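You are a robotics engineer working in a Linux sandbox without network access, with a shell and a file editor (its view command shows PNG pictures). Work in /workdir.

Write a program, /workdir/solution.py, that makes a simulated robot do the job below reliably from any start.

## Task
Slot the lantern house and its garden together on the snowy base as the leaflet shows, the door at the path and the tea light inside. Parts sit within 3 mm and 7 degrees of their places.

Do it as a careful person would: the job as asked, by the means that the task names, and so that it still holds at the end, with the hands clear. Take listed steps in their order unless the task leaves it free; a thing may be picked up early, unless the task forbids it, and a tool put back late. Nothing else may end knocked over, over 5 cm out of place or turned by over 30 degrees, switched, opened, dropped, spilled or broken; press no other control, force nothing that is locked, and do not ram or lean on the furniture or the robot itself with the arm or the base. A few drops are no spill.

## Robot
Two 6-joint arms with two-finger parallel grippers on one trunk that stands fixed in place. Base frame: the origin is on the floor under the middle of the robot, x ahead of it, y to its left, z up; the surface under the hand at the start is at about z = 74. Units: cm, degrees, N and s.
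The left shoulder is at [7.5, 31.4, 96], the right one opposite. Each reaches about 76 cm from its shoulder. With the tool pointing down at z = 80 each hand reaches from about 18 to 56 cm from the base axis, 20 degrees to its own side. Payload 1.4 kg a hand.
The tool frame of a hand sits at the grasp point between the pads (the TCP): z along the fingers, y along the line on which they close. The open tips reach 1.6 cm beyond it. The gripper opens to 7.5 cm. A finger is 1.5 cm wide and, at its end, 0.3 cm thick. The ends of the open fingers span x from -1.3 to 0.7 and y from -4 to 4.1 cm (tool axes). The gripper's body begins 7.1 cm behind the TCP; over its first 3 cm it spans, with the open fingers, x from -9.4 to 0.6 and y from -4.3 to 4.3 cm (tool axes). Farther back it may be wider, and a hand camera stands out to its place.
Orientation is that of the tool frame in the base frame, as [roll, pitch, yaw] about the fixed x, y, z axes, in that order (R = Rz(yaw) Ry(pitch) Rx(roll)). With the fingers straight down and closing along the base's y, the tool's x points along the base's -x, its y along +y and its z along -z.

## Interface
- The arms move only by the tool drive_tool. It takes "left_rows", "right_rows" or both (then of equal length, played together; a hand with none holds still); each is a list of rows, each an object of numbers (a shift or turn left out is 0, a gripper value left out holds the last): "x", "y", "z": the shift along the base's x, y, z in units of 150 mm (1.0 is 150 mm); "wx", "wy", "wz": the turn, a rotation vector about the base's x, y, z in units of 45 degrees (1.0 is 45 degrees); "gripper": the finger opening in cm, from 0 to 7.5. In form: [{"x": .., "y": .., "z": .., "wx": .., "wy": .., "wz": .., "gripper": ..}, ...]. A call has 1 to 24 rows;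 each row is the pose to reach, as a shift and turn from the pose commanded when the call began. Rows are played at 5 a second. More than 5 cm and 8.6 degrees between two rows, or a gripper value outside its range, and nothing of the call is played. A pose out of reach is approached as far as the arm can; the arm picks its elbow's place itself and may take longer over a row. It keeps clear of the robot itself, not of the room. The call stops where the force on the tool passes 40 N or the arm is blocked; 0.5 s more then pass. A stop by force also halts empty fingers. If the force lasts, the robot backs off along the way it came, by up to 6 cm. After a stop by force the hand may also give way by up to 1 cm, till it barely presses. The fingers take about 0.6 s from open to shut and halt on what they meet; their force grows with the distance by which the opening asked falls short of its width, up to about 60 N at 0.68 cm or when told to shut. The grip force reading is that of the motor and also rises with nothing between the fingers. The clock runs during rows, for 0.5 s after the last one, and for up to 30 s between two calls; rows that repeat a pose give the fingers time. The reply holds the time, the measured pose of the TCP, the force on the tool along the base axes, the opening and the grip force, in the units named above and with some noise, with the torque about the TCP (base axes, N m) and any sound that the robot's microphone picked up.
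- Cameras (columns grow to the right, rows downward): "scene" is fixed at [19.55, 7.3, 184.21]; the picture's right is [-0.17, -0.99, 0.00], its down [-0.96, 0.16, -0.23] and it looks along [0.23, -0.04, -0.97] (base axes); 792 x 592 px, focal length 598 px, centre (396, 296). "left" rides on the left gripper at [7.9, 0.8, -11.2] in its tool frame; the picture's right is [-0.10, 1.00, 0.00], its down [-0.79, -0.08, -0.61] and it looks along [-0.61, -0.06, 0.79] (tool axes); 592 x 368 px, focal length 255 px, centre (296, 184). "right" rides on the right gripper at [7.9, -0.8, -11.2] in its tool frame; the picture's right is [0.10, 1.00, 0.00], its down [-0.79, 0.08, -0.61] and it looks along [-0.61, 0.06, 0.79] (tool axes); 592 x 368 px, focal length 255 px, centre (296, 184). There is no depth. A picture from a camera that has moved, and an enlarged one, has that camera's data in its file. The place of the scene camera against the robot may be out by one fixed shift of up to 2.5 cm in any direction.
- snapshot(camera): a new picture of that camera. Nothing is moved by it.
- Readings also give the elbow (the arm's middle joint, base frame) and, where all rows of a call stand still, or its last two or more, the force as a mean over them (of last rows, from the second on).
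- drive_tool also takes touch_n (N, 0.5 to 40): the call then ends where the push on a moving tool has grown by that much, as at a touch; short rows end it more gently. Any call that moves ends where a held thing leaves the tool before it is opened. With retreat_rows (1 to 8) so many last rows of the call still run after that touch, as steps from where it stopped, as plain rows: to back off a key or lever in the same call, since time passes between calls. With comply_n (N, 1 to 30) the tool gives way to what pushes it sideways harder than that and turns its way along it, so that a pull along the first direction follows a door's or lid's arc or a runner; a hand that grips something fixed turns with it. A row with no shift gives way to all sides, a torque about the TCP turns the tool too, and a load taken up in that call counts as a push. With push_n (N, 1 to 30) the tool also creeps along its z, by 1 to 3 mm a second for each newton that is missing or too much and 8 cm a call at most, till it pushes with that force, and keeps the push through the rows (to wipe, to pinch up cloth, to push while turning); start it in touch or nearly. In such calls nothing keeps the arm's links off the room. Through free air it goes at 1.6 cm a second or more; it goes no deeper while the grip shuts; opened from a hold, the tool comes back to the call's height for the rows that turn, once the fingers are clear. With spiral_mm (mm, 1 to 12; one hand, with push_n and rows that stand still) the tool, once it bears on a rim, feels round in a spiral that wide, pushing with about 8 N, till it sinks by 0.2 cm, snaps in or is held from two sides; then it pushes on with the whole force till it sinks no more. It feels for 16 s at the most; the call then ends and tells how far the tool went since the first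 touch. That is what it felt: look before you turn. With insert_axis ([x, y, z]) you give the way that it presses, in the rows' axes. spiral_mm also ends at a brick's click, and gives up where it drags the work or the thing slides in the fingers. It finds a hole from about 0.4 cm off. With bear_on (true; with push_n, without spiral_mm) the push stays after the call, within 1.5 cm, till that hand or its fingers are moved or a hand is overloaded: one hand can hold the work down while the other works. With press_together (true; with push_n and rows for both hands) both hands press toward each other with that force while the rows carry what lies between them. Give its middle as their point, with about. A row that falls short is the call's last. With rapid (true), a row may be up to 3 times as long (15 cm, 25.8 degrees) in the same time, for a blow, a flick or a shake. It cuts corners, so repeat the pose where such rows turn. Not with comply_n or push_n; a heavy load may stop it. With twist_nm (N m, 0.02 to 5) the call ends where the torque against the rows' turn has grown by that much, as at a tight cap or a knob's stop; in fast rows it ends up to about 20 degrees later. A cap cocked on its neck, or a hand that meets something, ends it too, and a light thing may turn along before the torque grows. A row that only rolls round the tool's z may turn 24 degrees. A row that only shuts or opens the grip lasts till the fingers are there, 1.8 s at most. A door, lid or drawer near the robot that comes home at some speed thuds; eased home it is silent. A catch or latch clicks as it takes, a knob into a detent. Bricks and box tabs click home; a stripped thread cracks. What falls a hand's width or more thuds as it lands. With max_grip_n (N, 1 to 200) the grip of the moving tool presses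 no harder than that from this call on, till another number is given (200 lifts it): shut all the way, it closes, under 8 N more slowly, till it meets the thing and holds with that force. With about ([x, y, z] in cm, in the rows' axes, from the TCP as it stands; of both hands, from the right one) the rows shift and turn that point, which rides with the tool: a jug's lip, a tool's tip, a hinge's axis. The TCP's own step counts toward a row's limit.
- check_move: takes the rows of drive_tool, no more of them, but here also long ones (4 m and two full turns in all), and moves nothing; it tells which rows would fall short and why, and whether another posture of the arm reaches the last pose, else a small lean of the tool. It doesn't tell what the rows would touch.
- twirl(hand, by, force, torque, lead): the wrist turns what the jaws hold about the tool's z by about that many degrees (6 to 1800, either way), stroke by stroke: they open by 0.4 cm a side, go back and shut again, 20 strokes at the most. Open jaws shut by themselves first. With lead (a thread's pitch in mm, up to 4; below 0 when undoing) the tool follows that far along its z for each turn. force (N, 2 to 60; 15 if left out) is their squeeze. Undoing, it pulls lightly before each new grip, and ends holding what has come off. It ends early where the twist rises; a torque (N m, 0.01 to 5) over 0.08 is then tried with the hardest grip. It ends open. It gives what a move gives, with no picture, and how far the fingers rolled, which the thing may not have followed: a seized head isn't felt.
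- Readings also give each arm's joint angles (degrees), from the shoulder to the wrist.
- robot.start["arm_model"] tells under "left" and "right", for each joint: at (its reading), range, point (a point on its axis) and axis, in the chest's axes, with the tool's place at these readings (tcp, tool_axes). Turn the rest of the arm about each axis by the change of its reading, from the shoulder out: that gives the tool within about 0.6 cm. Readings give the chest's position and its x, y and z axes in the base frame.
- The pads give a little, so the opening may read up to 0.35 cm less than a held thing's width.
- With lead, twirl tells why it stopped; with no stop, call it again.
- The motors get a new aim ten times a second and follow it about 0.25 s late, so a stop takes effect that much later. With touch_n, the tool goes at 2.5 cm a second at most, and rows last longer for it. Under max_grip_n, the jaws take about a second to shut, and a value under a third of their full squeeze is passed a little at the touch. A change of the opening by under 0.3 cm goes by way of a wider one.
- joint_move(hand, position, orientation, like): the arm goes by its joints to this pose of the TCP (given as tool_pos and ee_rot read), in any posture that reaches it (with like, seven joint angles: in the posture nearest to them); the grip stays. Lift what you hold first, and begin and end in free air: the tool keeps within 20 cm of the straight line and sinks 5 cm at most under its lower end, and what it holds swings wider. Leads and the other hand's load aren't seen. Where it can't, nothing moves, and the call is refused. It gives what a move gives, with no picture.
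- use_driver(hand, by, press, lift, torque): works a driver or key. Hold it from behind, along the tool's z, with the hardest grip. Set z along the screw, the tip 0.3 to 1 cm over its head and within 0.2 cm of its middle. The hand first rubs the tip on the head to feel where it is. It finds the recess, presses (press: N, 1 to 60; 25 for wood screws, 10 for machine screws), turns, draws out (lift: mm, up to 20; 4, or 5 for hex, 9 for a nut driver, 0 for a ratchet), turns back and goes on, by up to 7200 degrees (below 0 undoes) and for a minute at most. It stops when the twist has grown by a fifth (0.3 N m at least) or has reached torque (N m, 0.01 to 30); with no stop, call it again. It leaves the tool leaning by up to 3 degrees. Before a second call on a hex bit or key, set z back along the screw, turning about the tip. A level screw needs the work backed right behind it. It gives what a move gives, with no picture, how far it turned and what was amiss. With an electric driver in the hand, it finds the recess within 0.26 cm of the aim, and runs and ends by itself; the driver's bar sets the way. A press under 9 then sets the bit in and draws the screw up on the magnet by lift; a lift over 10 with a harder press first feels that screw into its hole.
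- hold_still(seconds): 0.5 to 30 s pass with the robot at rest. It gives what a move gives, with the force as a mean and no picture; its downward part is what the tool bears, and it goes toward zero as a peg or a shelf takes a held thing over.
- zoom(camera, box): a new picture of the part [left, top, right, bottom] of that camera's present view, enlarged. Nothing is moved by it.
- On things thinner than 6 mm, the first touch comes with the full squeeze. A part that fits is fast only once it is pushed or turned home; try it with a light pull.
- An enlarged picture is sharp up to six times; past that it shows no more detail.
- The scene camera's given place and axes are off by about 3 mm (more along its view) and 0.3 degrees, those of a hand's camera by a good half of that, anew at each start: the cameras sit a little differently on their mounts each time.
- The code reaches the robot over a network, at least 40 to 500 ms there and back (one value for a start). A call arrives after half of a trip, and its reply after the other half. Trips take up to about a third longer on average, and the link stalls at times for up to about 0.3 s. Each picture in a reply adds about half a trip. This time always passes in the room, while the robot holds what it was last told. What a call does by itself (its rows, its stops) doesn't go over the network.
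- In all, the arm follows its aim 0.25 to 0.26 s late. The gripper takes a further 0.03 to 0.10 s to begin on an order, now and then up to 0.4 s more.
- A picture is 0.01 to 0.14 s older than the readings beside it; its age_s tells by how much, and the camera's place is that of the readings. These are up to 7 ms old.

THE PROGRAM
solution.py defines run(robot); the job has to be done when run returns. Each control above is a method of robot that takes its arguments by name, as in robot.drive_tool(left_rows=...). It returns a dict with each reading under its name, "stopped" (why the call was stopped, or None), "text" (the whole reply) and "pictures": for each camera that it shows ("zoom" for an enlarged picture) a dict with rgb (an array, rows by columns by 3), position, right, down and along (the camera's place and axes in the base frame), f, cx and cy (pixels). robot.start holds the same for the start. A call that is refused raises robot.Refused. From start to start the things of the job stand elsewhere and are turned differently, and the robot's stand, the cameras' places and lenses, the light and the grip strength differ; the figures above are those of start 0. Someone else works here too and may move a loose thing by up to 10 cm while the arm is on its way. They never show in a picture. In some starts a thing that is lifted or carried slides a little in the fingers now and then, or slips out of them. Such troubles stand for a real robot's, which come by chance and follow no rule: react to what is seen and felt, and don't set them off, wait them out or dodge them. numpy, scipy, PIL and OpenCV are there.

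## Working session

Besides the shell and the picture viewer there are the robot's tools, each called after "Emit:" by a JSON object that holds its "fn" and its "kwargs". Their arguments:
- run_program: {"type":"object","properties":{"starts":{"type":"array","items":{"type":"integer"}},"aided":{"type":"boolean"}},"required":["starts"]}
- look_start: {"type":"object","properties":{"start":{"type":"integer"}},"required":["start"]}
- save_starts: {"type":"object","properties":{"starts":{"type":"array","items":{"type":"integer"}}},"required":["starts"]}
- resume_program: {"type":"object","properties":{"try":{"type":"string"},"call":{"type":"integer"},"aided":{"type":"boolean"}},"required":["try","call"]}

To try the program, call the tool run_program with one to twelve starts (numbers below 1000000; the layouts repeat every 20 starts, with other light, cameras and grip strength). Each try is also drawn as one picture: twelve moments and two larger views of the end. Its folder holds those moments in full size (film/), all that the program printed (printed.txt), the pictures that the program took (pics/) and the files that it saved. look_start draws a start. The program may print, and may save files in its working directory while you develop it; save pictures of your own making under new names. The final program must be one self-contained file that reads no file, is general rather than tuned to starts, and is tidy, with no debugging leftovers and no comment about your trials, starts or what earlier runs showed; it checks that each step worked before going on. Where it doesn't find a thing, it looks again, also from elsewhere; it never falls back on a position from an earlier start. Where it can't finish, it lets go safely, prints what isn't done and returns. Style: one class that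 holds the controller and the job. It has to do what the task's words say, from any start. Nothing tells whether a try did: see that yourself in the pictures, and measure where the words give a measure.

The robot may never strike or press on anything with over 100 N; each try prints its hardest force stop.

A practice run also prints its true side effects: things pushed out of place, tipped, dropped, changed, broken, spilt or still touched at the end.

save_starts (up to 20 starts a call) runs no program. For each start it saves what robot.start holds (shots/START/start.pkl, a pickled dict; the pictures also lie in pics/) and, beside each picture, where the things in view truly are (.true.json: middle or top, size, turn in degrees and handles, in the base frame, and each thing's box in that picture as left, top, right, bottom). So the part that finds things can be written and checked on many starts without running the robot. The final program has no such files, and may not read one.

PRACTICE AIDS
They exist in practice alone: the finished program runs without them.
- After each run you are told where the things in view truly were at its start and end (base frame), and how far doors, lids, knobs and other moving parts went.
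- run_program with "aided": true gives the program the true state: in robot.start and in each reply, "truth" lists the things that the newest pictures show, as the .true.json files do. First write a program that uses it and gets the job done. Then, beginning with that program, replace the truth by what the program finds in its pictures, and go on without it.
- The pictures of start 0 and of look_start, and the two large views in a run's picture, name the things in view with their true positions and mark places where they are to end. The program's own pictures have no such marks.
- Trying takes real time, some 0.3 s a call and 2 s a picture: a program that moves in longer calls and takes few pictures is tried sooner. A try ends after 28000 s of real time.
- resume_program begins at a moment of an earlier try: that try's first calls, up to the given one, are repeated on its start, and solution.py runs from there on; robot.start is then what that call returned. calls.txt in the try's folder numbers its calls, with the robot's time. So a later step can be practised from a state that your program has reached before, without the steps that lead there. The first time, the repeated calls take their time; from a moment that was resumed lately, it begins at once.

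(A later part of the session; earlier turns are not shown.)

```bash
cd /workdir; cat src/d_job.py
```

```text
# -------------------------------------------------------------------------------------- the job

GRASP = np.dtype([('pose', float, (4, 4)), ('width', float), ('opening', float), ('cost', float), ('low', bool)])
TILTS = (-10, 0, 10, 20, 30, 40, 47)
ALONG, ACROSS, ALL_ROUND = (0, 180), (90, -90), range(0, 360, 15)
UPRIGHT, FLAT = np.eye(4), turn('x', 90)


def grasps(spots, headings, tilts, width, slack, frame=UPRIGHT, low=False):
    """Tool poses in a part's axes, for spots of the fingertips in the frame, each with a cost.
    In a low grasp the fingertips go on down to what lies under them."""
    return [(frame @ hand_pose(x, y, z, heading, tilt) @ shift(z=-FINGERTIP), width, min(width + slack, 7.5), cost, low)
            for x, y, z, cost in spots for heading in headings for tilt in tilts]


def low_grasps(frame, headings, tilts, width, slack, cost=0.0):
    """With the fingertips' lowest corners just over the frame's origin."""
    return [grasp for heading in headings for tilt in tilts
            for spot in [(0.25 * np.sign(tilt), 0, 0.16 + 0.6 * abs(np.sin(np.radians(tilt))), cost)]
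            for grasp in grasps([spot], [0], [tilt], width, slack, frame @ turn('z', heading), True)]


def plate_grasps(z, *offsets):
    return grasps([(0, 0, z, 0)] + [(side * x, 0, z, 0.5 * x) for x in offsets for side in (1, -1)], ALONG, TILTS, PLY, 1.4)


def pointed_grasps():
    """The fingers must pass beside the other half, or else hold the tip alone."""
    beside = [grasps([(side * (0.98 + 1.6 * np.tan(np.radians(tilt))), 0, 5.0, 0)], [heading], [tilt], PLY, 1.4)
              for side, heading in zip((1, -1), ALONG) for tilt in (0, 10)]
    tip = [grasps([(0, 0, 7.0 + 0.25 * np.sin(np.radians(tilt)), 1)], ALONG, [tilt], PLY, 1.4) for tilt in TILTS[1:]]
    return sum(beside + tip, [])


def rim_grasps(frame, half_x, half_z, angles=(90, 180, 270)):
    """By the faces of a plate whose middle lies at the frame, from its sides and its foot."""
    return [grasp for angle in angles for depth in [(half_x if angle % 180 else half_z) - 1.8]
            for grasp in grasps([(0, 0, depth, 1)], ALONG, (0, 25), PLY, 1.4, frame @ turn('y', angle))]


def edge_grasps(*spans):
    """By the edges of a plate that lies. A span is its middle (x, z), its angle from upright, its width and a cost."""
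    return [grasp for x, z, angle, width, cost in spans for side in ((1, -1) if x else (1,))
            for frame in [inv(FLAT) @ planar(side * x, -z, -PLY / 2, side * angle)]
            for grasp in low_grasps(frame, ALONG, (-20, 0, 20, 38), width, 1.2, cost)]


def light_grasps(tilts):
    """The fingertips stay above the ring."""
    return [grasp for tilt in tilts for sin in [np.sin(np.radians(tilt))]
            for grasp in grasps([(0, 0, 0.7 + 0.45 * abs(sin), 0)], [0], [tilt], 3.6, 2.2, shift(0.4 * sin))]


def chimney_grasps(tilts, sink=0.0):
    return [grasp for headings, width, cost in ((ALONG, 2.6, 0), (ACROSS, 2.2, 0.5)) for heading in headings for tilt in tilts
            for x in [sink * np.sign(tilt)]
            for grasp in grasps([(x, 0, 2.3, cost), (x, 0, 3.35, cost + 1)], [0], [tilt], width, 1.8, turn('z', heading))]


def turned(rows, yaws):
    return [(turn('z', yaw) @ pose, *rest) for yaw in yaws for pose, *rest in rows]


def part(name, model, colours, usual, rescues, rests, tumbles=(), rock=3.0, turns=range(0, 360, 30), twin=None):
    """A thing to be fitted, with its usual grasps and more for when it has fallen. It lies in one of the rests,
    turned any way and rocked by about so many degrees; after a fall it may lean, or lie in one of the tumbles.
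    Turned by its twin angle it looks nearly the same; its lead tells how sure its turn is."""
    item = thing(name, model)
    item.grasps, item.all_grasps = np.rec.array(usual, GRASP), np.rec.array(usual + rescues, GRASP)
    item.tumbles = [turn(axis, angle) @ rests[0] for axis in 'xy' for angle in (25, -25)] + list(tumbles)
    item.colours, item.rests, item.rock, item.turns, item.twin, item.lead = colours, rests, rock, turns, twin, 0.0
    item.known = item.seen = item.flat = name in RACKS
    item.rack = item.pose = planar(*RACKS[name][:2], 0, RACKS[name][2]) if item.flat else np.eye(4)
    return item


def make_plates():
    wall = [RED], plate_grasps(4.6, 1.5), edge_grasps((0, 3.3, 0, 6.6, 0), (1.6, 3.3, 0, 6.6, 0.3), (4.3, 3.8, 0, 5.6, 1))
    kinds = {'door wall': (wall_shape(True), *wall), 'window wall': (wall_shape(False), *wall),
             'gable': (gable_shape(), [BEIGE], plate_grasps(7.0),
                       edge_grasps((2.2, 2.9, 22.5, 6.3, 0), (0.95, 5.6, -67.5, 6.8, 0.5))),
             'tabbed half': (tabbed_tree_shape(), [GREEN], plate_grasps(5.7),
                             edge_grasps((0, 1.15, 90, 4.8, 0), (0, 3.4, 90, 3.8, 0.5), (0, 5.6, 90, 2.8, 1))),
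             'pointed half': (pointed_tree_shape(), [GREEN], pointed_grasps(),
                              edge_grasps((0, 0.15, 90, 4.8, 0.5), (0, 2.4, 90, 3.8, 0), (0, 4.6, 90, 2.8, 1))),
             'snowman': (snowman_shape(), [WHITE, RED, BLACK, WOOD],
                         plate_grasps(4.3) + grasps([(0, 0, 5.45, 3)], ACROSS, TILTS, 1.2, 1.4),
                         edge_grasps((0, 2.05, 90, 3.0, 0), (0, 3.2, 0, 6.4, 1), (0, 4.15, 90, 2.1, 1))),
             'fence': (fence_shape(), [TAN], plate_grasps(2.2, 1.2) + grasps([(0, 0, 2.2, 3)], ACROSS, TILTS, 6.68, 1.4),
                       edge_grasps((0, 2.2, 90, 6.68, 0), (1.7, 1.95, 0, 3.9, 0.5)))}
    steep = [turn('x', 30), turn('x', 30) @ turn('y', 90), turn('x', 30) @ turn('y', -90)]
    return [part(name, model, colours, usual, edges + rim_grasps(shift(*model.centre), *model.size[::2] / 2), [FLAT], steep, 6)
            for name in RACKS for key, (model, colours, usual, edges) in kinds.items() if name.endswith(key)]


def make_parts():
    crest = [(-0.3, 0, 5.4, 0), (-1.7, 0, 5.4, 0.5), (-3.2, 0, 5.4, 1.5), (3.7, 0, 5.4, 3)]
    crest = (grasps(crest, ALONG, TILTS, PLY, 1.8) + grasps([(-1.6, 0, 5.6, 3)], ACROSS, TILTS, 5.1, 1.6)
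             + grasps([(3.73, 0, 5.6, 4)], ACROSS, TILTS, 1.34, 1.4))
    slopes = turned(rim_grasps(shift(0, 3, 1.8) @ turn('x', 45), 4.7, 2.4), ALONG)
    slants = chimney_grasps((-105, -90, -75, -60, -50, -44, 52, 62, 75, 90, 105, 120), 0.5)
    return make_plates() + [
        part('base', base_shape(), [WHITE], low_grasps(shift(y=RING_Y), ALL_ROUND, TILTS[1:], 4.3, 2.0), [], [UPRIGHT], rock=0),
        part('roof', roof_shape(), [BROWN], crest, slopes, [UPRIGHT],
             [turn('y', 90), turn('y', -90), turn('x', 125), turn('x', -125)], 4, twin=180),
        part('chimney', chimney_shape(), [RED], chimney_grasps(TILTS) + slants, chimney_grasps((-140, 140, 180)),
             [UPRIGHT, turn('x', 88.5), turn('y', 88.5)], [turn('x', 180)], twin=90),
        part('tea light', light_shape(), [WHITE], turned(light_grasps((-35, -20, *TILTS, 60, 72)), ALL_ROUND),
             turned(light_grasps((-120, -60, 100, 135, 170)), ALL_ROUND), [UPRIGHT],
             [turn('z', yaw) @ turn('x', angle) for yaw in ALL_ROUND[::2] for angle in (90, 133)], 10, [0])]


def step(name, seat, turns, entry, supports=(), on='base'):
    """A part's seat, the turns that leave it the same, and the height over it at which the joint begins."""
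    seats = (seat[..., None, :, :] @ turn('z', np.array(turns))).reshape(-1, 4, 4)
    return Record(name=name, seats=seats, entry=entry, supports=supports, on=on)


def slot(name):
    return shift(*SLOTS[name][:2], -1)


WALLS, GABLES = ('door wall', 'window wall'), ('first gable', 'second gable')
ROOF_SEAT = shift(0, RING_Y, 9.2 - ROOF_INSIDE)
STEPS = [step('tea light', shift(y=RING_Y), ALL_ROUND, 0.5),
         step('door wall', slot('door wall'), ALONG, 1.0),
         step('window wall', slot('window wall'), ALONG, 1.0),
         step('first gable', shift(-3.6, RING_Y), ACROSS, 5.6, WALLS),
         step('second gable', shift(3.6, RING_Y), ACROSS, 5.6, WALLS),
         step('roof', ROOF_SEAT, [0], 1.5, GABLES),
         step('chimney', shift(CHIMNEY_X, 0, ROOF_RIDGE - 1.2), ALONG, 2.0, on='roof'),
         step('first tabbed half', slot('left'), ALONG, 1.0),
         step('second tabbed half', slot('right'), ALONG, 1.0),
         step('first pointed half', raised(slot('left'), 1), ACROSS, 6.8, ['first tabbed half']),
         step('second pointed half', raised(slot('right'), 1), ACROSS, 6.8, ['second tabbed half']),
         step('snowman', slot('snowman'), [0], 1.0),
         step('fence', slot('fence'), ALONG, 1.0)]
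```

```bash
cd /workdir; cat src/e_control.py
```

```text
# ------------------------------------------------------------------------------- the controller

# What is unknown of each arm: its joints' zeros, their passing play, and the pose of its shoulder.
JOINT_ZEROS, JOINT_PLAY = [1.5, 1.0, 1.5, 3.5, 2.0, 2.0], [0.12, 0.12, 0.18, 0.25, 0.25, 0.15]
SHOULDER_POSE, STAND_POSE, JITTER = [1.2, 0.4, 0.6, 0.4, 0.9, 0.1], [20, 20, 10], np.repeat([0.03, 0.08], 3)
# Hand poses in the robot's frame, for the left side: x, y, z, heading, tilt.
PARK, AGAINST_WALL = (23, 47, 100, 0, 5), (30, 47, 102, 0, 30)
OUTLOOKS = [(26, 22, 100, -25, 0), (42, 20, 100, -10, 10), (30, 20, 99, -70, 0), (36, 12, 98, 45, 10)]
WATCH_POSTS = np.array([(x, y, 98) for x in (22, 30, 38, 46) for y in (2, 14, 26, 38, 50)])
GRIP_FORCE, TOUCH, LET_GO, STRETCHED, NO_WAY = 35, 7, 1.1, 25, 1e3
FUMBLES = [(0, 0), (0, 0), (0, 0.12), (0, -0.12), (0.12, 0), (-0.12, 0)]
FITS, MISFITS, SURE_LEAD = 0.55, 0.3, 12


class Builder:
    """Holds the robot, what is known of the things around it, and the job."""

    def __init__(self, robot):
        self.robot, self.reply = robot, robot.start
        self.errors = np.r_[-ARM_REACH, np.zeros(38)]
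        self.doubt = np.diag(np.square(STAND_POSE + 2 * (JOINT_ZEROS + JOINT_PLAY + SHOULDER_POSE)))
        self.board, self.trunk = thing('board', board_shape()), thing('trunk', trunk_shape())
        self.leaflet = thing('leaflet', leaflet_shape(), shift(20, 0, TABLE_Z))
        self.parts = {item.name: item for item in make_parts()}
        self.base = self.parts['base']
        self.arms = [self.make_arm(hand, 3 + 18 * i) for i, hand in enumerate(SIDE)]
        self.frames = {**self.parts, 'board': self.board}
        self.update_arms()

    def make_arm(self, hand, first):
        tool = thing(hand + ' hand', hand_shape())
        mount = inv(self.reading(hand)) @ camera_pose(self.reply['pictures'][hand])
        return Record(hand=hand, first=first, tool=tool, mount=mount, camera=thing('camera', None, mount, tool),
                      fingers=[thing('finger', finger_shape(side), parent=tool) for side in (1, -1)],
                      command=self.reading(hand), read=self.reading(hand), gap=0.0, load=None, width=0.0, parked=False)

    # ---- where the hands truly are

    def reading(self, hand):
        pose = shift(*self.reply[hand + '_tool_pos'])
        pose[:3, :3] = Rotation.from_euler('xyz', self.reply[hand + '_ee_rot'], degrees=True).as_matrix()
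        return pose

    @staticmethod
    def arm_errors(arm, errors):
        """The true place of the arm's foot, and what is to be added to its joint readings."""
        own = errors[..., arm.first:arm.first + 18]
        shoulder = shift(SHOULDER_X, SIDE[arm.hand] * SHOULDER_Y, SHOULDER_Z)
        stand = planar(errors[..., 0], errors[..., 1], -BOARD_OVER_FLOOR, errors[..., 2])
        return stand @ shoulder @ from_vector(own[..., 12:]) @ inv(shoulder), own[..., :6] + own[..., 6:12]

    def true_pose(self, arm, joints, errors=None):
        foot, offsets = self.arm_errors(arm, self.errors if errors is None else errors)
        return foot @ forward(arm.hand, joints + offsets)

    def joints_for(self, arm, poses):
        foot, offsets = self.arm_errors(arm, self.errors)
        return inverse(arm.hand, inv(foot) @ poses) - offsets

    def margin(self, arm, poses):
        """Degrees to spare in the joints at these poses."""
        joints = self.joints_for(arm, poses)
        true_elbow = joints[..., 2] + self.arm_errors(arm, self.errors)[1][2]
        return np.minimum(joint_margin(joints), true_elbow - JOINT_LOW[2])

    def aim(self, arm):
        return self.true_pose(arm, inverse(arm.hand, arm.command))

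    def update_arms(self):
        self.trunk.pose = planar(*self.errors[:2], -BOARD_OVER_FLOOR, self.errors[2])
        for arm in self.arms:
            arm.gap = self.reply[arm.hand + '_finger_gap']
            arm.tool.pose = self.true_pose(arm, inverse(arm.hand, arm.read))
            for finger, side in zip(arm.fingers, (1, -1)):
                finger.pose = shift(y=side * arm.gap / 2)

    def sensitivity(self, arm):
        """The predicted pose of the hand and its derivative by the errors."""
        steps = np.vstack([np.zeros(39), np.eye(39) * 0.01])
        poses = self.true_pose(arm, inverse(arm.hand, arm.read), self.errors + steps)
        return poses[0], to_vector(inv(poses[0]) @ poses[1:]).T / 0.01

    def hand_doubt(self, arm):
        slope = self.sensitivity(arm)[1]
        return slope @ self.doubt @ slope.T + np.diag(JITTER ** 2)

    def learn(self, arm, covariance):
        """Corrects the arm's errors by the pose in which the hand has just been seen (a Kalman step)."""
        before = self.errors
        for _ in range(4):
            (predicted, slope), expected = self.sensitivity(arm), self.hand_doubt(arm)
            miss = to_vector(inv(predicted) @ arm.tool.pose) + slope @ (self.errors - before)
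            gain = self.doubt @ slope.T @ np.linalg.inv(expected)
            self.errors = before + gain @ miss
        self.doubt = self.doubt - gain @ (expected - covariance) @ gain.T

    def forget_play(self, arm, distance):
        play, keep = np.arange(arm.first + 6, arm.first + 12), np.ones(39)
        keep[play] = np.exp(-0.1 - distance / 12)
        self.errors, self.doubt = self.errors * keep, self.doubt * np.outer(keep, keep)
        self.doubt[play, play] += (1 - keep[play] ** 2) * np.square(JOINT_PLAY)

    # ---- moving

    def call(self, arm, rows, **options):
        self.reply = self.robot.drive_tool(**{arm.hand + '_rows': rows}, **options)
        for each in self.arms:
            each.read = self.reading(each.hand)
        self.update_arms()
        return self.reply['stopped']

    def play(self, arm, joints, **options):
        """Drives through these joint angles, one row each. Returns why it stopped, if it did."""
        commands = forward(arm.hand, joints)
        self.forget_play(arm, apart(arm.command, commands[-1])[0])
        arm.parked = False
        for chunk in np.array_split(commands, (len(commands) + 23) // 24):
            steps = np.c_[(chunk - arm.command)[:, :3, 3] / 15, to_vector(chunk @ inv(arm.command))[:, 3:] / 45]
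            stopped = self.call(arm, [dict(zip(('x', 'y', 'z', 'wx', 'wy', 'wz'), row)) for row in steps.tolist()], **options)
            arm.command = arm.read if stopped or 'out of reach' in self.reply['text'] else chunk[-1]
            if arm.load and arm.gap < max(arm.width - 0.7, 0.08) or arm.load and 'left the tool' in (stopped or ''):
                item, arm.load = arm.load, None
                item.parent, item.known = None, False
                raise InterruptedError(f'the {item.name} slipped out of the fingers')
            if stopped:
                return stopped
        return None

    def move(self, arm, goal, step=1.0, **options):
        """Goes straight to a true pose, by that many cm a row."""
        start = self.aim(arm)
        joints = self.joints_for(arm, between(start, goal, row_shares(start, goal, step, 3 * step)))
        return self.play(arm, joints.clip(JOINT_LOW, JOINT_HIGH), **options)

    def swing(self, arm, goal):
        """Goes evenly in the joints to these angles."""
        fine = np.linspace(inverse(arm.hand, arm.command), goal, 21)
        poses = forward(arm.hand, fine)
        distance, angle = apart(poses[:-1], poses[1:])
        count = int(np.ceil(20 * max(distance.max() / 3.0, angle.max() / 7.5, 1e-3)))
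        if self.play(arm, np.linspace(fine[0], goal, count + 1)[1:]):
            raise InterruptedError(f'the {arm.hand} arm was stopped on its way')

    def set_fingers(self, arm, opening, force=GRIP_FORCE):
        return self.call(arm, [{'gripper': float(min(opening, 7.5))}], max_grip_n=force)

    def things(self):
        hands = [piece for arm in self.arms for piece in [arm.tool] + arm.fingers]
        return hands + [item for item in self.parts.values() if item.known] + [self.board, self.leaflet, self.trunk]

    def obstacles(self, arm, *besides):
        return [item for item in self.things()
                if not rides_on(item, arm.tool) and not any(item is other for other in besides)]

    @staticmethod
    def room(bodies, others):
        """The least gap between the bodies, each a shape with a series of poses, and the others or the table."""
        gaps = [apply(poses, model.corners)[..., 2].min(1) - TABLE_Z for model, poses in bodies]
        gaps += [clearance(model, poses, other.shape, world(other)) for model, poses in bodies for other in others]
        return np.min(gaps, 0)

    @staticmethod
    def hand_bodies(arm, poses, gap):
        return [(arm.tool.shape, poses)] + [(finger.shape, poses @ shift(y=side * gap / 2))
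                                            for finger, side in zip(arm.fingers, (1, -1))]

    def moving_bodies(self, arm, poses):
        load = [(arm.load.shape, poses @ arm.load.pose)] if arm.load else []
        return self.hand_bodies(arm, poses, arm.gap) + load

    def other(self, arm):
        return self.arms[arm is self.arms[0]]

    def within_limits(self, arm, poses):
        return self.joints_for(arm, poses).clip(JOINT_LOW + 1, JOINT_HIGH - 1)

    def travel(self, arm, goal, alone=True):
        """Takes the hand over everything in the way to a true pose, or as near to it as the arm reaches."""
        if alone:
            self.park(self.other(arm))
        ends = np.array([self.aim(arm), self.true_pose(arm, self.within_limits(arm, goal))])
        lowest = np.min([apply(poses, model.corners)[..., 2].min(1) for model, poses in self.moving_bodies(arm, ends)], 0)
        near = norm(ends[0, :2, 3] - ends[1, :2, 3]) < 7 and apart(*ends)[1] < 20
        best = (-np.inf, None)
        for level in (0, 10.5, 14.5, 18, 22)[0 if near else 1:]:
            over = self.within_limits(arm, raised(ends, np.maximum(level - lowest, 0)))
            corners = np.array([inverse(arm.hand, arm.command), *over, self.within_limits(arm, goal)])
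            poses = self.true_pose(arm, np.vstack([np.linspace(a, b, count) for a, b, count
                                                   in zip(corners, corners[1:], (6, 30, 6))]))
            gaps = self.room(self.moving_bodies(arm, poses), self.obstacles(arm))
            need = np.min([gap + 0.15 * apart(end, poses)[0] for gap, end in zip(gaps[[0, -1]], ends)], 0)
            best = max(best, ((gaps - np.minimum(need, 1.8)).min(), corners), key=lambda trial: trial[0])
            if best[0] > -0.3:
                break
        if best[0] < -1.5:
            raise InterruptedError(f'the {arm.hand} hand has no free way')
        for before, corner in zip(best[1], best[1][1:]):
            if abs(corner - before).max() > 0.3:
                self.swing(arm, corner)

    @staticmethod
    def own_side(arm, place):
        """Joint angles for a place of the left hand, or for its mirror image."""
        x, y, z, heading, tilt = place
        return inverse(arm.hand, hand_pose(x, SIDE[arm.hand] * y, z, SIDE[arm.hand] * heading, tilt))

    def park(self, arm):
        if not arm.parked:
            self.travel(arm, self.true_pose(arm, self.own_side(arm, PARK)), alone=False)
            arm.parked = True

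    # ---- looking

    def close_up(self, arm, view, points):
        box = zoom_box(view, points)
        return make_view(self.robot.zoom(camera=arm.hand, box=box)['pictures']['zoom'], arm.camera)

    def picture(self, arm):
        picture = self.robot.snapshot(camera=arm.hand)['pictures'][arm.hand]
        arm.read = camera_pose(picture) @ inv(arm.mount)
        self.update_arms()
        return make_view(picture, arm.camera)

    def fit_camera(self, arm):
        """Finds how the camera sits on the hand, from the outline of the fingers."""
        self.set_fingers(arm, 7.5)
        wide = self.picture(arm)
        views = [wide, self.close_up(arm, wide, apply(arm.tool.pose, [(0, -5, 1.6), (0, 5, 1.6)]))]
        things, free = [arm.tool] + arm.fingers, freedom(arm.camera, [0.25] * 3 + [0.2] * 3)
        search(wide, things, arm.fingers, free, 1000)
        refine(views, things, arm.fingers, [free], (8, 4, 3))

    def landmarks(self):
        return [self.board] + [item for item in self.parts.values() if item.known]

    def loose_things(self):
        return [item for item in self.parts.values() if item.known and not item.parent and not self.in_rack(item)]

    @staticmethod
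    def in_rack(item):
        return item.flat and not item.parent and tilt_of(item.pose) < 20

    def freedom_of(self, item, factor=1):
        if any(item is arm.load for arm in self.arms):
            spread = [0.1 * factor, 0.03, 0.1 * factor, 0.5, 1.5 * factor, 0.5]
            return freedom(item, spread, world(item.parent) @ shift(z=1.2))
        if item is self.base:
            return upright_freedom(item, 0.2 * factor, 0, 0, 0.7 * factor)
        if item.flat and tilt_of(world(item)) < 30:
            return freedom(item, np.array([0.06, 0.03, 0.12 if item.parent else 0.01, 1.0, 0.8, 0.5]) * factor)
        return upright_freedom(item, 0.2 * factor, 0.1 * factor, 1.5 * factor, 2.0 * factor)

    def register(self, arm, view, loose):
        """Fits the hand and the loose things to a wide view. Returns the hand's freedom, or None if nothing fits."""
        things, wanted, doubt = self.things(), self.landmarks(), self.hand_doubt(arm)
        hand, vagueness = freedom(arm.tool, doubt), np.sqrt(np.trace(doubt[3:, 3:]))
        freedoms = [hand] + [self.freedom_of(item) for item in loose]
        if vagueness > 3:
            fit_board(view, hand)
        starts = [(free.item, free.item.pose) for free in freedoms]
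        for attempt in range(6 if vagueness > 3 else 3):
            if attempt or vagueness > 0.8:
                spread = np.linalg.inv(np.linalg.inv(doubt * 4 ** attempt) + np.diag(np.repeat([1.5, 2.5], 3) ** -2))
                search(view, things, wanted, freedom(arm.tool, spread), 3000)
            hand.covariance = refine([view], things, wanted, freedoms, (8, 4))[:6, :6]
            agreed, amount = np.sum([(item.share * item.amount, item.amount) for item in wanted], 0)
            if agreed > 25 and max(agreed / amount, self.board.share - 0.08) > (0.62 if vagueness > 1.5 else 0.5):
                return hand
            for item, pose in starts:
                item.pose = pose
        self.update_arms()
        return None

    def look(self, arm, loose, points=None):
        """Takes a picture, and a close-up of the points, and fits the hand's pose and the loose things' to them.
        Returns the wide view, or None if it shows too little that is known."""
        view = self.picture(arm)
        hand = self.register(arm, view, [item for item in loose if points is None or not item.parent])
        if hand is None:
            return None
        if points is not None:
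            things, wanted = self.things(), self.landmarks()
            views, view.enlarged = [view, self.close_up(arm, view, points)], np.array(zoom_box(view, points))
            hand.covariance = refine(views, things, wanted, [hand] + [self.freedom_of(item) for item in loose])[:6, :6]
            for item in loose:
                if item.share < 0.65 and item.amount > 20 and not edge_on(view, item):
                    self.look_harder(views, item)
            view.enlarged = None
        self.learn(arm, hand.covariance)
        return view

    def look_harder(self, views, item):
        """Tries whether the item fits better a little way off."""
        best = (evidence(item) + 0.15 * item.amount, item.pose, item.share, item.amount)
        start = item.pose
        for factor in (3, 7):
            item.pose = start
            search(views[-1], self.things(), [item], self.freedom_of(item, factor), 1000)
            refine(views, self.things(), [item], [self.freedom_of(item, 2)])
            if item.share > FITS:
                best = max(best, (evidence(item), item.pose, item.share, item.amount), key=lambda fit: fit[0])
        _, item.pose, item.share, item.amount = best

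    def check(self, arm, loose, points):
        """A close look that must find the first of the loose things, and the base if that is among them, in place."""
        if self.look(arm, loose, points) is None:
            raise InterruptedError(f'the {arm.hand} camera did not find its bearings')
        for item in loose:
            if (item is loose[0] or item is self.base) and item.share < MISFITS and item.amount > 30:
                raise InterruptedError(f'the {item.name} is not where it was')

    def vantage(self, arm, item, pose):
        """The hand pose from which the camera best sees the face of the item at this pose."""
        points, busy = apply(pose, item.shape.skin[::4]), self.other(arm)
        spots = apply(self.trunk.pose, WATCH_POSTS * (1, SIDE[arm.hand], 1))
        wrist = apply(inv(self.trunk.pose) @ busy.tool.pose, [(0, 0, 0), (-4, 0, -20), (8, 0, -12)])
        aside = SIDE[arm.hand] * (apply(inv(self.trunk.pose), spots)[:, None, 1] - wrist[:, 1])
        spots = spots[aside.min(1) > min(16, aside.min(1).max() - 1)]
        ways = points.mean(0) - spots
        headings = np.degrees(np.arctan2(ways[:, 1], ways[:, 0]))[:, None] + np.repeat([-30, -15, 0, 15, 30], 5)
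        posts = hand_pose(*spots.T[..., None], headings, np.tile([0, 10, 20, 32, 45], 5))
        seen = apply(inv(posts @ arm.camera.pose), points.mean(0)[None])[..., 0, :]
        off_centre = norm((seen[..., :2] / seen[..., 2:] - (0, -0.38)) / (0.8, 0.25), axis=-1)
        costs = self.reach_cost(arm, posts, 0) / 20 + off_centre ** 4 / 20
        screens, best = [each for each in self.obstacles(arm) if each is not item], []
        for post, cost in zip(posts[np.arange(len(posts)), costs.argmin(1)], costs.min(1)):
            view = Record(camera=thing('camera', pose=post @ arm.camera.pose), f=1.0, centre=np.zeros(2))
            way = points.mean(0) - view.camera.pose[:3, 3]
            free = cast(view, screens, project(view, points))[0] > apply(inv(view.camera.pose), points)[:, 2] - 0.3
            facing = min(abs(way @ pose[:3, 1]) / norm(way), 0.6) if item.flat or item.twin == 180 else 0.6
            best.append((free.mean() * facing - norm(way) / 300 - cost, post))
        return max(best, key=lambda trial: trial[0])[1]

    def watch(self, arm, item, pose):
        """Brings this hand to where it sees the item at this pose."""
        if arm.gap < 7:
            self.set_fingers(arm, 7.5)
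        self.travel(arm, self.vantage(arm, item, pose), alone=False)

    def on_table(self, points):
        ahead = apply(inv(self.trunk.pose), points)[:, 0]
        before_leaflet = apply(inv(self.leaflet.pose), points)
        return ((ahead > 18.5) & (abs(points[:, 0]) < 35) & (abs(points[:, 1]) < 48)
                & ((before_leaflet[:, 0] < 0.5) | (abs(before_leaflet[:, 1]) > 21)))

    def detect(self, arm, view, item):
        """Searches the present view for a thing whose place is not known."""
        others = self.things()
        blind = [other for other in others if not any(other is mark for mark in self.landmarks())]
        for spot in sightings(view, others, item, blind, self.on_table):
            item.pose, item.lead, views = lying(item, spot, 0, item.rests[0]), 0.0, [view]
            if item is not self.base:
                reach = 0.8 * max(item.shape.high - item.shape.low)
                views.append(self.close_up(arm, view, middle(item) + reach * AROUND))
            recognise(views, others + [item], item, spot)
            if item.share > 0.65 and item.amount > 45:
                item.known = True
                return

    def unsure(self, item):
        return item.twin and not item.parent and item.lead < SURE_LEAD

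    def survey(self):
        """Looks over the table from several places, till every part has been found."""
        for count, (place, arm) in enumerate((place, arm) for place in OUTLOOKS for arm in self.arms):
            if not arm.load and arm.gap < 7:
                self.set_fingers(arm, 7.5)
            self.travel(arm, self.true_pose(arm, self.own_side(arm, place)))
            view = self.look(arm, self.loose_things())
            if view is None:
                self.doubt[:3, :3] += np.diag([2.0, 2.0, 3.0]) ** 2
                continue
            if evidence(self.leaflet) < 8:
                search(view, self.things(), [self.leaflet], freedom(self.leaflet, [2.5, 4, 0, 0, 0, 8]), 2000)
                refine([view], self.things(), [self.leaflet], [freedom(self.leaflet, [1, 1, 0, 0, 0, 2])])
            for item in self.loose_things():
                item.known = item.share > MISFITS or item.amount < 12
            for item in self.parts.values():
                if not item.known:
                    self.detect(arm, view, item)
                if item.known and self.unsure(item) and item.amount > 12:
                    compare_twin(self.close_up(arm, view, corners_of(item)), self.things(), item)
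            if count >= 3 and all(item.known and not self.unsure(item) for item in self.parts.values()):
                return

    def get_ready(self):
        """Spreads the arms, and finds how the cameras sit."""
        for arm in self.arms:
            self.swing(arm, np.r_[self.own_side(arm, PARK)[0], inverse(arm.hand, arm.command)[1:]])
        for arm in self.arms:
            self.swing(arm, self.own_side(arm, AGAINST_WALL))
            self.fit_camera(arm)
```

```bash
cd /workdir; cat src/f_handling.py
```

```text
    # ---- planning

    def reach_cost(self, arm, poses, rise):
        """What it costs to reach these poses and to rise from them, by the joints' limits and the hand's tilt."""
        joints = self.joints_for(arm, np.stack([poses, raised(poses, rise)]))
        margin = np.minimum(joint_margin(joints), joints[..., 2] - STRETCHED).min(0)
        tilt = ((180 - tilt_of(poses)) / 42) ** 2 * np.where(poses[..., 2, 0] > 0, 2, 1)
        return np.where(margin > 3, 10 / np.maximum(margin, 3) + tilt, NO_WAY)

    def reach_costs(self, poses, rise):
        return np.array([self.reach_cost(arm, poses, rise) for arm in self.arms])

    def room_cost(self, item, poses, opening):
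        """What it costs to have an open hand at these poses, by how near it comes to other things."""
        others = [other for other in self.landmarks() + [self.leaflet, self.trunk] if other is not item]
        gap = self.room(self.hand_bodies(self.arms[0], poses, opening), others)
        return np.where(gap > 0.1, 2 * np.maximum(1 - gap, 0) ** 2, NO_WAY)

    def with_room(self, item, costs, poses, openings, enough=40):
        """Adds the cost of the room to each arm's costs, from the cheapest on till enough are possible."""
        least, room = costs.min(0).ravel(), np.full(costs[0].size, NO_WAY)
        poses, openings = poses.reshape(-1, 4, 4), np.broadcast_to(openings, costs[0].shape).ravel()
        rank = least.reshape(-1, costs.shape[-1]).argsort(0).argsort(0).ravel()
        order = np.argsort(least + 2 * rank)[:min((least < NO_WAY).sum(), 800)]
        for first in range(0, len(order), 80):
            some = order[first:first + 80]
            room[some] = self.room_cost(item, poses[some], openings[some])
            if (room < NO_WAY).sum() >= enough:
                break
        return costs + room.reshape(costs[0].shape)

    def holder(self, item):
        return next((arm for arm in self.arms if arm.load is item), None)

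    def holds_at(self, item, pose):
        """The item's grasps, with what each costs each arm where the item lies at this pose."""
        holds, picks = item.grasps, pose @ item.grasps.poses
        costs = self.with_room(item, holds.cost + self.reach_costs(picks, 3), picks, holds.opening, 200)
        return Record(poses=holds.poses, width=holds.width, opening=holds.opening, cost=costs)

    def holds_now(self, item):
        holder = self.holder(item)
        if holder is None:
            return self.holds_at(item, world(item))
        return Record(poses=inv(item.pose)[None], width=np.array([holder.width]), opening=np.zeros(1),
                      cost=np.array([[0.0 if arm is holder else NO_WAY] for arm in self.arms]))

    def seat_costs(self, step, holds, enough=40):
        """The step's goals, and the cost of reaching them for each arm, goal and grasp."""
        goals = world(self.frames[step.on]) @ step.seats
        puts = goals[:, None] @ holds.poses
        costs = holds.cost[..., None, :] + self.reach_costs(puts, step.entry + 1.5)
        return goals, self.with_room(self.parts[step.name], costs, puts, holds.width + LET_GO, enough)

    def plan(self, step, holds):
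        """The cheapest way to do the step with one of these holds; it costs NO_WAY or more if there is none."""
        goals, costs = self.seat_costs(step, holds)
        hand, goal, grasp = np.unravel_index(costs.argmin(), costs.shape)
        return Record(cost=costs.min(), step=step, arm=self.arms[hand], goal=goals[goal], grasp=holds.poses[grasp],
                      width=holds.width[grasp], opening=holds.opening[grasp])

    def free_spots(self, item, keep_clear=np.zeros((0, 3))):
        """Level places on the board or the table with room round them, the handiest first."""
        spots = np.mgrid[-27:16:3, -39:40:3, :1].reshape(3, -1).T.astype(float)
        radius = norm(item.shape.high - item.shape.low) / 2
        taken = np.vstack([apply(world(other), other.shape.skin) for other in self.landmarks()[1:] if other is not item]
                          + [RACK_POINTS, keep_clear])
        room = KDTree(taken[:, :2]).query(spots[:, :2])[0] - radius
        level = abs((abs(spots[:, :2]) - BOARD_HALF).max(1)) > radius
        ahead = apply(inv(self.trunk.pose), spots)
        off_base = (abs(apply(inv(self.base.pose), spots)[:, :2]) > self.base.shape.high[:2]).any(1)
        good = (room > 1.5) & level & off_base & (ahead[:, 0] > 21 + radius) & self.on_table(spots)
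        order = np.argsort(norm(ahead[:, :2] - (34, 0), axis=1) / 6 - np.minimum(room, 5))
        return spots[order[good[order]], :2]

    def cheapest_at(self, poses, grasps, costs):
        """For each pose of an item, the least cost of reaching it with one of the grasps that the costs allow."""
        totals = [np.full(len(poses), NO_WAY)]
        for arm, own in zip(self.arms, costs):
            for grasp in np.argsort(own)[:min((own < NO_WAY).sum(), 60)]:
                hands = poses @ grasps[grasp]
                above = np.min([apply(hands, model.corners)[..., 2].min(1) for model in (arm.tool.shape, arm.fingers[0].shape)], 0)
                totals.append(own[grasp] + self.reach_cost(arm, hands, 3) + NO_WAY * (above < ground(poses[:, :3, 3])))
        return np.min(totals, 0)

    def plan_halt(self, item, onward=None, keep_clear=np.zeros((0, 3))):
        """A way to set the item down at a free spot, from which the onward step can be done."""
        holds, leans = self.holds_now(item), not item.parent and apart(world(item), settled(item))[1] > 12
        poses = np.array([lying(item, spot, yaw, rest) for spot in self.free_spots(item, keep_clear)[:60:2]
                          for rest in item.rests + ([as_it_lies(item)] if leans else []) for yaw in range(0, 360, 30)])
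        costs, best = self.cheapest_at(poses, holds.poses, holds.cost), Record(cost=NO_WAY)
        if onward:
            costs += self.cheapest_at(poses, item.grasps.poses, self.seat_costs(onward, item.grasps, 200)[1].min(1))
        for count, index in enumerate(np.argsort(costs)[:300]):
            if costs[index] + count / 20 >= best.cost or costs[index] >= NO_WAY:
                break
            way = self.plan(step(item.name, poses[index], [0], 0.2, on='board'), holds)
            if onward and way.cost < best.cost:
                way.cost += self.plan(onward, self.holds_at(item, way.goal)).cost
            best = way if way.cost < best.cost else best
        return best

    def plan_route(self, goal):
        """The way to do a step, or else the first leg of a way round by one or two halts."""
        item = self.parts[goal.name]
        way = self.plan(goal, self.holds_now(item))
        if not item.flat and way.cost > 8:
            way = min(way, self.plan_halt(item, goal), key=lambda each: each.cost)
        if not item.flat and way.cost >= NO_WAY:
            places = [lying(item, spot, 0, item.rests[0]) for spot in self.free_spots(item)[:40:4]]
            stand = step(item.name, np.array(places), ALL_ROUND[::2], 0.2, on='board')
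            way = self.plan(stand, self.holds_now(item)) if tilt_of(world(item)) > 45 else way
            way = way if way.cost < NO_WAY else self.plan_halt(item, stand)
        return way

    def rehearse(self, pose):
        """The cost of the whole building with the base at this pose, and the things that it would shut in."""
        before, total, shut_in = [(item, item.pose, item.parent) for item in self.parts.values()], 0, []
        self.base.pose = pose
        for each in STEPS:
            item = self.parts[each.name]
            holds = self.holds_now(item)
            cost = self.plan(each, holds).cost
            if cost > 8 and not item.flat:
                shut_in += [item] * bool(holds.cost.min() >= NO_WAY)
                cost = min(cost, self.plan(each, item.grasps).cost + 4)
            total += min(cost, 30)
            item.pose, item.parent = each.seats[0], self.frames[each.on]
        for item, pose, parent in before:
            item.pose, item.parent = pose, parent
        return total, shut_in

    def base_costs(self, poses):
        """How hard the building is to reach with the base at each of these poses."""
        total = np.zeros(len(poses))
        for each in STEPS[1:]:
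            item, costs = self.parts[each.name], []
            seats = (poses if each.on == 'base' else poses @ ROOF_SEAT)[:, None] @ each.seats
            for arm in self.arms:
                picks = item.grasps.cost + (self.reach_cost(arm, item.pose @ item.grasps.poses, 3) if item.flat else 0)
                some = np.argsort(picks)[:10]
                puts = self.reach_cost(arm, seats[:, :, None] @ item.grasps.poses[some], each.entry + 1.5)
                costs.append((puts + picks[some]).min((1, 2)))
            total += np.minimum(np.min(costs, 0), 30)
        return total

    def sweeps(self, path, points):
        """Whether the base comes too near to the points along this path."""
        gaps = (abs(apply(inv(path), points)[..., :2]) - self.base.shape.high[:2]).max(2).min(1)
        return gaps.min() < min(1.0, gaps[0] - 0.05) or gaps[-1] < 1.0

    def plan_slide(self):
        """Where the base is best built on, how to slide it there, and what has to be moved out of the way first."""
        grid = np.mgrid[-9:4:2, -6:5:2, 0:360:15].reshape(3, -1)
        goals = planar(grid[0], grid[1], BASE_HEIGHT, grid[2])
        slots = apply(goals, [(x, y, 0) for x, y, _ in SLOTS.values()])
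        ahead = apply(inv(self.trunk.pose) @ goals, self.base.shape.corners)[..., 0].min(1)
        goals = goals[(abs(slots[..., 0]).max(1) < BOARD_HALF[0] - 1) & (ahead > 22)]
        distance, angle = apart(self.base.pose, goals)
        efforts, (limit, shut_in), trials = 2 + distance / 15 + angle / 120, self.rehearse(self.base.pose), 0
        best, holds = Record(arm=None, path=self.base.pose[None], blocking=shut_in), self.base.grasps
        fixed = np.vstack([RACK_POINTS] + [corners_of(item) for item in self.parts.values() if self.in_rack(item)])
        for guess, effort, goal in sorted(zip(self.base_costs(goals) + efforts, efforts, goals), key=lambda trial: trial[0]):
            if guess >= limit or trials >= 8:
                break
            path = between(self.base.pose, goal, np.linspace(0, 1, 13))
            if self.sweeps(path, fixed):
                continue
            blocking = [item for item in self.loose_things() if item is not self.base and self.sweeps(path, corners_of(item))]
            reach = (holds.cost + self.reach_costs(path[:, None] @ holds.poses, 3).max(1)) / 2 + 3 * len(blocking)
            if guess + reach.min() >= limit:
                continue
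            (cost, shut_in), trials = self.rehearse(goal), trials + 1
            for index in np.argsort(reach, axis=None)[:20]:
                hand, grasp = np.unravel_index(index, reach.shape)
                if cost + effort + reach[hand, grasp] >= limit:
                    break
                if self.room_cost(self.base, path @ holds.poses[grasp], holds.opening[grasp]).max() < NO_WAY:
                    limit = cost + effort + reach[hand, grasp]
                    best = Record(arm=self.arms[hand], path=path, blocking=blocking + shut_in, grasp=holds.poses[grasp],
                                  width=holds.width[grasp], opening=holds.opening[grasp])
        return best

    # ---- handling

    def settle(self, arm, goal):
        """Makes up for the hand's miss of a pose. It arrives from above, so the joints rub as in the descent to come."""
        start = self.aim(arm)
        aim = tidy(goal @ inv(arm.tool.pose) @ start)
        way = [between(start, raised(aim, 0.7), row_shares(start, raised(aim, 0.7), 1.0, 3)), raised(aim, [0.7, 0.35, 0])]
        self.play(arm, self.within_limits(arm, np.concatenate(way)))

    def feel_to(self, arm, goal, step=0.4):
        """Shifts the hand to the goal's place unless it touches something. Returns the distance left."""
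        for _ in range(2):
            before = arm.tool.pose[:3, 3]
            stopped = self.move(arm, shift(*(goal[:3, 3] - before)) @ self.aim(arm), step, touch_n=TOUCH)
            if not stopped or norm(arm.tool.pose[:3, 3] - before) < 0.15:
                break
        return norm(goal[:3, 3] - arm.tool.pose[:3, 3])

    def rise(self, arm, height):
        self.move(arm, raised(self.aim(arm), height), 0.6)

    def grip(self, item, way):
        """Closes the fingers on the item as planned."""
        arm = way.arm

        def over(height):
            pick = world(item) @ way.grasp
            up = np.array([0, 0, 1]) - pick[2, 1] * pick[:3, 1]
            return shift(*up * height / up[2]) @ pick

        height = corners_of(item)[:, 2].max() + 0.8 - apply(over(0), [(0, 0, FINGERTIP)])[0, 2]
        self.park(self.other(arm))
        self.travel(arm, over(height + 5))
        self.set_fingers(arm, way.opening)
        self.check(arm, [item], corners_of(item))
        self.travel(arm, over(height + 1))
        self.move(arm, over(height))
        for _ in range(4):
            self.check(arm, [item], corners_of(item) if item is not self.base else apply(over(0), 3 * AROUND))
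            miss = to_vector(inv(over(height)) @ arm.tool.pose)
            if abs(miss[1]) < 0.07 and norm(miss[:3]) < 0.2 and norm(miss[3:]) < 1.2:
                break
            self.settle(arm, over(height))
        left = self.feel_to(arm, over(0))
        if left < 0.35:
            self.look(arm, [] if item.flat else [item], apply(over(0), 3 * AROUND))
            self.set_fingers(arm, 0)
            if max(way.width - 0.45, 0.1) < arm.gap < way.width + 0.2:
                slide = to_vector(inv(arm.tool.pose @ shift(z=1.2)) @ over(0) @ shift(z=1.2)) * [1, 0, 1, 0, 1, 0]
                item.pose = tidy(shift(z=1.2) @ from_vector(slide) @ shift(z=-1.2) @ inv(way.grasp))
                item.parent, arm.load, arm.width = arm.tool, item, way.width
                return
            self.set_fingers(arm, way.opening)
        self.move(arm, over(height))
        item.lead = 0.0
        raise InterruptedError(f'the fingers missed the {item.name}')

    def take(self, item, way, lift):
        self.grip(item, way)
        if self.feel_to(way.arm, raised(way.arm.tool.pose, lift), 0.3) > 0.6:
            self.let_go(way.arm, None)
            raise InterruptedError(f'the {item.name} did not come free')

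    def let_go(self, arm, parent):
        item, arm.load = arm.load, None
        item.parent, item.pose = parent, tidy(inv(world(parent)) @ world(item) if parent else world(item))
        self.set_fingers(arm, arm.width + LET_GO)
        self.rise(arm, corners_of(item)[:, 2].max() + 1.2 - apply(arm.tool.pose, [(0, 0, FINGERTIP)])[0, 2])

    def put(self, way):
        """Lines the held part up over its seat, lowers it home and lets it go."""
        arm, item, step, on = way.arm, way.arm.load, way.step, self.frames[way.step.on]
        seat, height = inv(world(on)) @ way.goal, step.entry + 0.45
        fixed = [self.parts[name] for name in (('base', step.on, *step.supports) if on is not self.board else ())]
        fixed = list({each.name: each for each in fixed}.values())

        def over(level, offset=(0, 0)):
            return raised(world(on) @ seat @ shift(*offset), level) @ inv(item.pose)

        def scene():
            return np.vstack([corners_of(item), apply(world(on) @ seat, item.shape.corners)])

        self.travel(arm, over(height + 6))
        self.check(arm, fixed, scene())
        self.travel(arm, over(height + 1.5))
        watcher = self.other(arm)
        self.watch(watcher, item, raised(world(on) @ seat, height / 2))
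        for offset in FUMBLES:
            self.move(arm, over(height + 0.5))
            for count in range(5):
                self.check(arm, fixed + ([] if item.flat else [item]), scene())
                if count == 0:
                    self.look(watcher, [item], scene())
                miss = to_vector(inv(over(height, offset) @ item.pose) @ world(item))
                log('  hover', miss)
                if norm(miss[:2]) < 0.06 and abs(miss[2]) < 0.2 and norm(miss[3:]) < 1.0:
                    break
                self.settle(arm, over(height, offset))
            if self.feel_to(arm, over(0.25, offset)) < 0.2:
                self.feel_to(arm, over(-0.3, offset), 0.12)
            log('  seated', to_vector(inv(world(on) @ seat) @ world(item)), 'F', self.reply[arm.hand + '_force'])
            if arm.tool.pose[2, 3] - over(0)[2, 3] < 0.3:
                item.pose = inv(arm.tool.pose) @ world(on) @ seat
                self.let_go(arm, None if on is self.board else on)
                if on is self.board and not self.in_rack(item):
                    item.pose = settled(item)
                self.look(arm, fixed + [item], corners_of(item))
                self.look(watcher, [item], corners_of(item))
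                log('  released', to_vector(inv(world(on) @ seat) @ world(item)), '%.2f' % item.share)
                return
            self.rise(arm, over(height)[2, 3] - arm.tool.pose[2, 3])
        raise InterruptedError(f'the {item.name} did not go in')

    def deliver(self, way):
        step, item = way.step, self.parts[way.step.name]
        log('STEP', step.name, step.on, way.arm.hand, '%.1f' % way.cost, to_vector(way.grasp @ shift(z=FINGERTIP) @ FINGERS_DOWN))
        if not way.arm.load:
            self.take(item, way, step.entry + 1.0 if item.parent else 2.0)
        self.put(way)

    # ---- the job

    def sits(self, step):
        """Whether the part was last seen in its place."""
        item = self.parts[step.name]
        if not item.known or item.parent is not self.frames[step.on]:
            return False
        centre = (item.shape.low + item.shape.high) / 2
        offset = norm(apply(step.seats, [centre])[:, 0] - apply(item.pose, [centre]), axis=1)
        angle = apart(step.seats, item.pose)[1] if len(item.turns) > 1 else tilt_of(item.pose)
        return bool(((offset < 0.42) & (angle < 6.5)).any())

    def place_base(self):
        """Slides the base to where both hands can work on it. Returns whether it lies there."""
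        slide = self.plan_slide()
        log('STEP slide', slide.arm and slide.arm.hand, to_vector(slide.path[0]), to_vector(slide.path[-1]), [i.name for i in slide.blocking])
        for item in slide.blocking:
            swept = apply(slide.path @ np.diag([1.25, 1.35, 1, 1]), self.base.shape.skin).reshape(-1, 3)
            way = self.plan_halt(item, keep_clear=np.vstack([swept, apply(slide.path, self.base.shape.skin).reshape(-1, 3)]))
            if way.cost < NO_WAY:
                self.deliver(way)
                return False
            if slide.arm and self.sweeps(slide.path, corners_of(item)):
                raise InterruptedError(f'no hand can move the {item.name} out of the way')
        if slide.arm is None:
            return True
        arm = slide.arm
        self.grip(self.base, slide)
        path = between(world(self.base), slide.path[-1], row_shares(world(self.base), slide.path[-1], 0.8, 3))
        self.play(arm, self.within_limits(arm, raised(path @ inv(self.base.pose), 0.05)))
        self.let_go(arm, None)
        self.base.pose = planar(*self.base.pose[:2, 3], BASE_HEIGHT, yaw_of(self.base.pose))
        self.rise(arm, 5)
        self.check(arm, [self.base], corners_of(self.base))
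        distance, angle = apart(self.base.pose, slide.path[-1])
        return distance < 1 and angle < 5

    def fit(self, step):
        """One try at a step, or at getting its part to where it can be done from. Returns whether the part sits."""
        item = self.parts[step.name]
        if not item.known:
            raise InterruptedError(f'the {item.name} was not found')
        way = self.plan_route(step)
        if way.cost >= NO_WAY:
            raise InterruptedError(f'no hand can bring the {item.name} to its place')
        self.deliver(way)
        return way.step is step and self.sits(step)

    def persist(self, name, action):
        """Repeats an action till it reports success, and looks round again whenever it was upset."""
        for _ in range(7):
            try:
                if action():
                    return
            except InterruptedError as trouble:
                print(f'{trouble}; looking again')
                log('NOTE', trouble)
                self.survey()
        raise RuntimeError(f'the {name} could not be put in place')

    def build(self):
        self.get_ready()
        self.survey()
        self.persist('base', self.place_base)
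        for each in STEPS:
            self.persist(each.name, lambda: self.fit(each))
```

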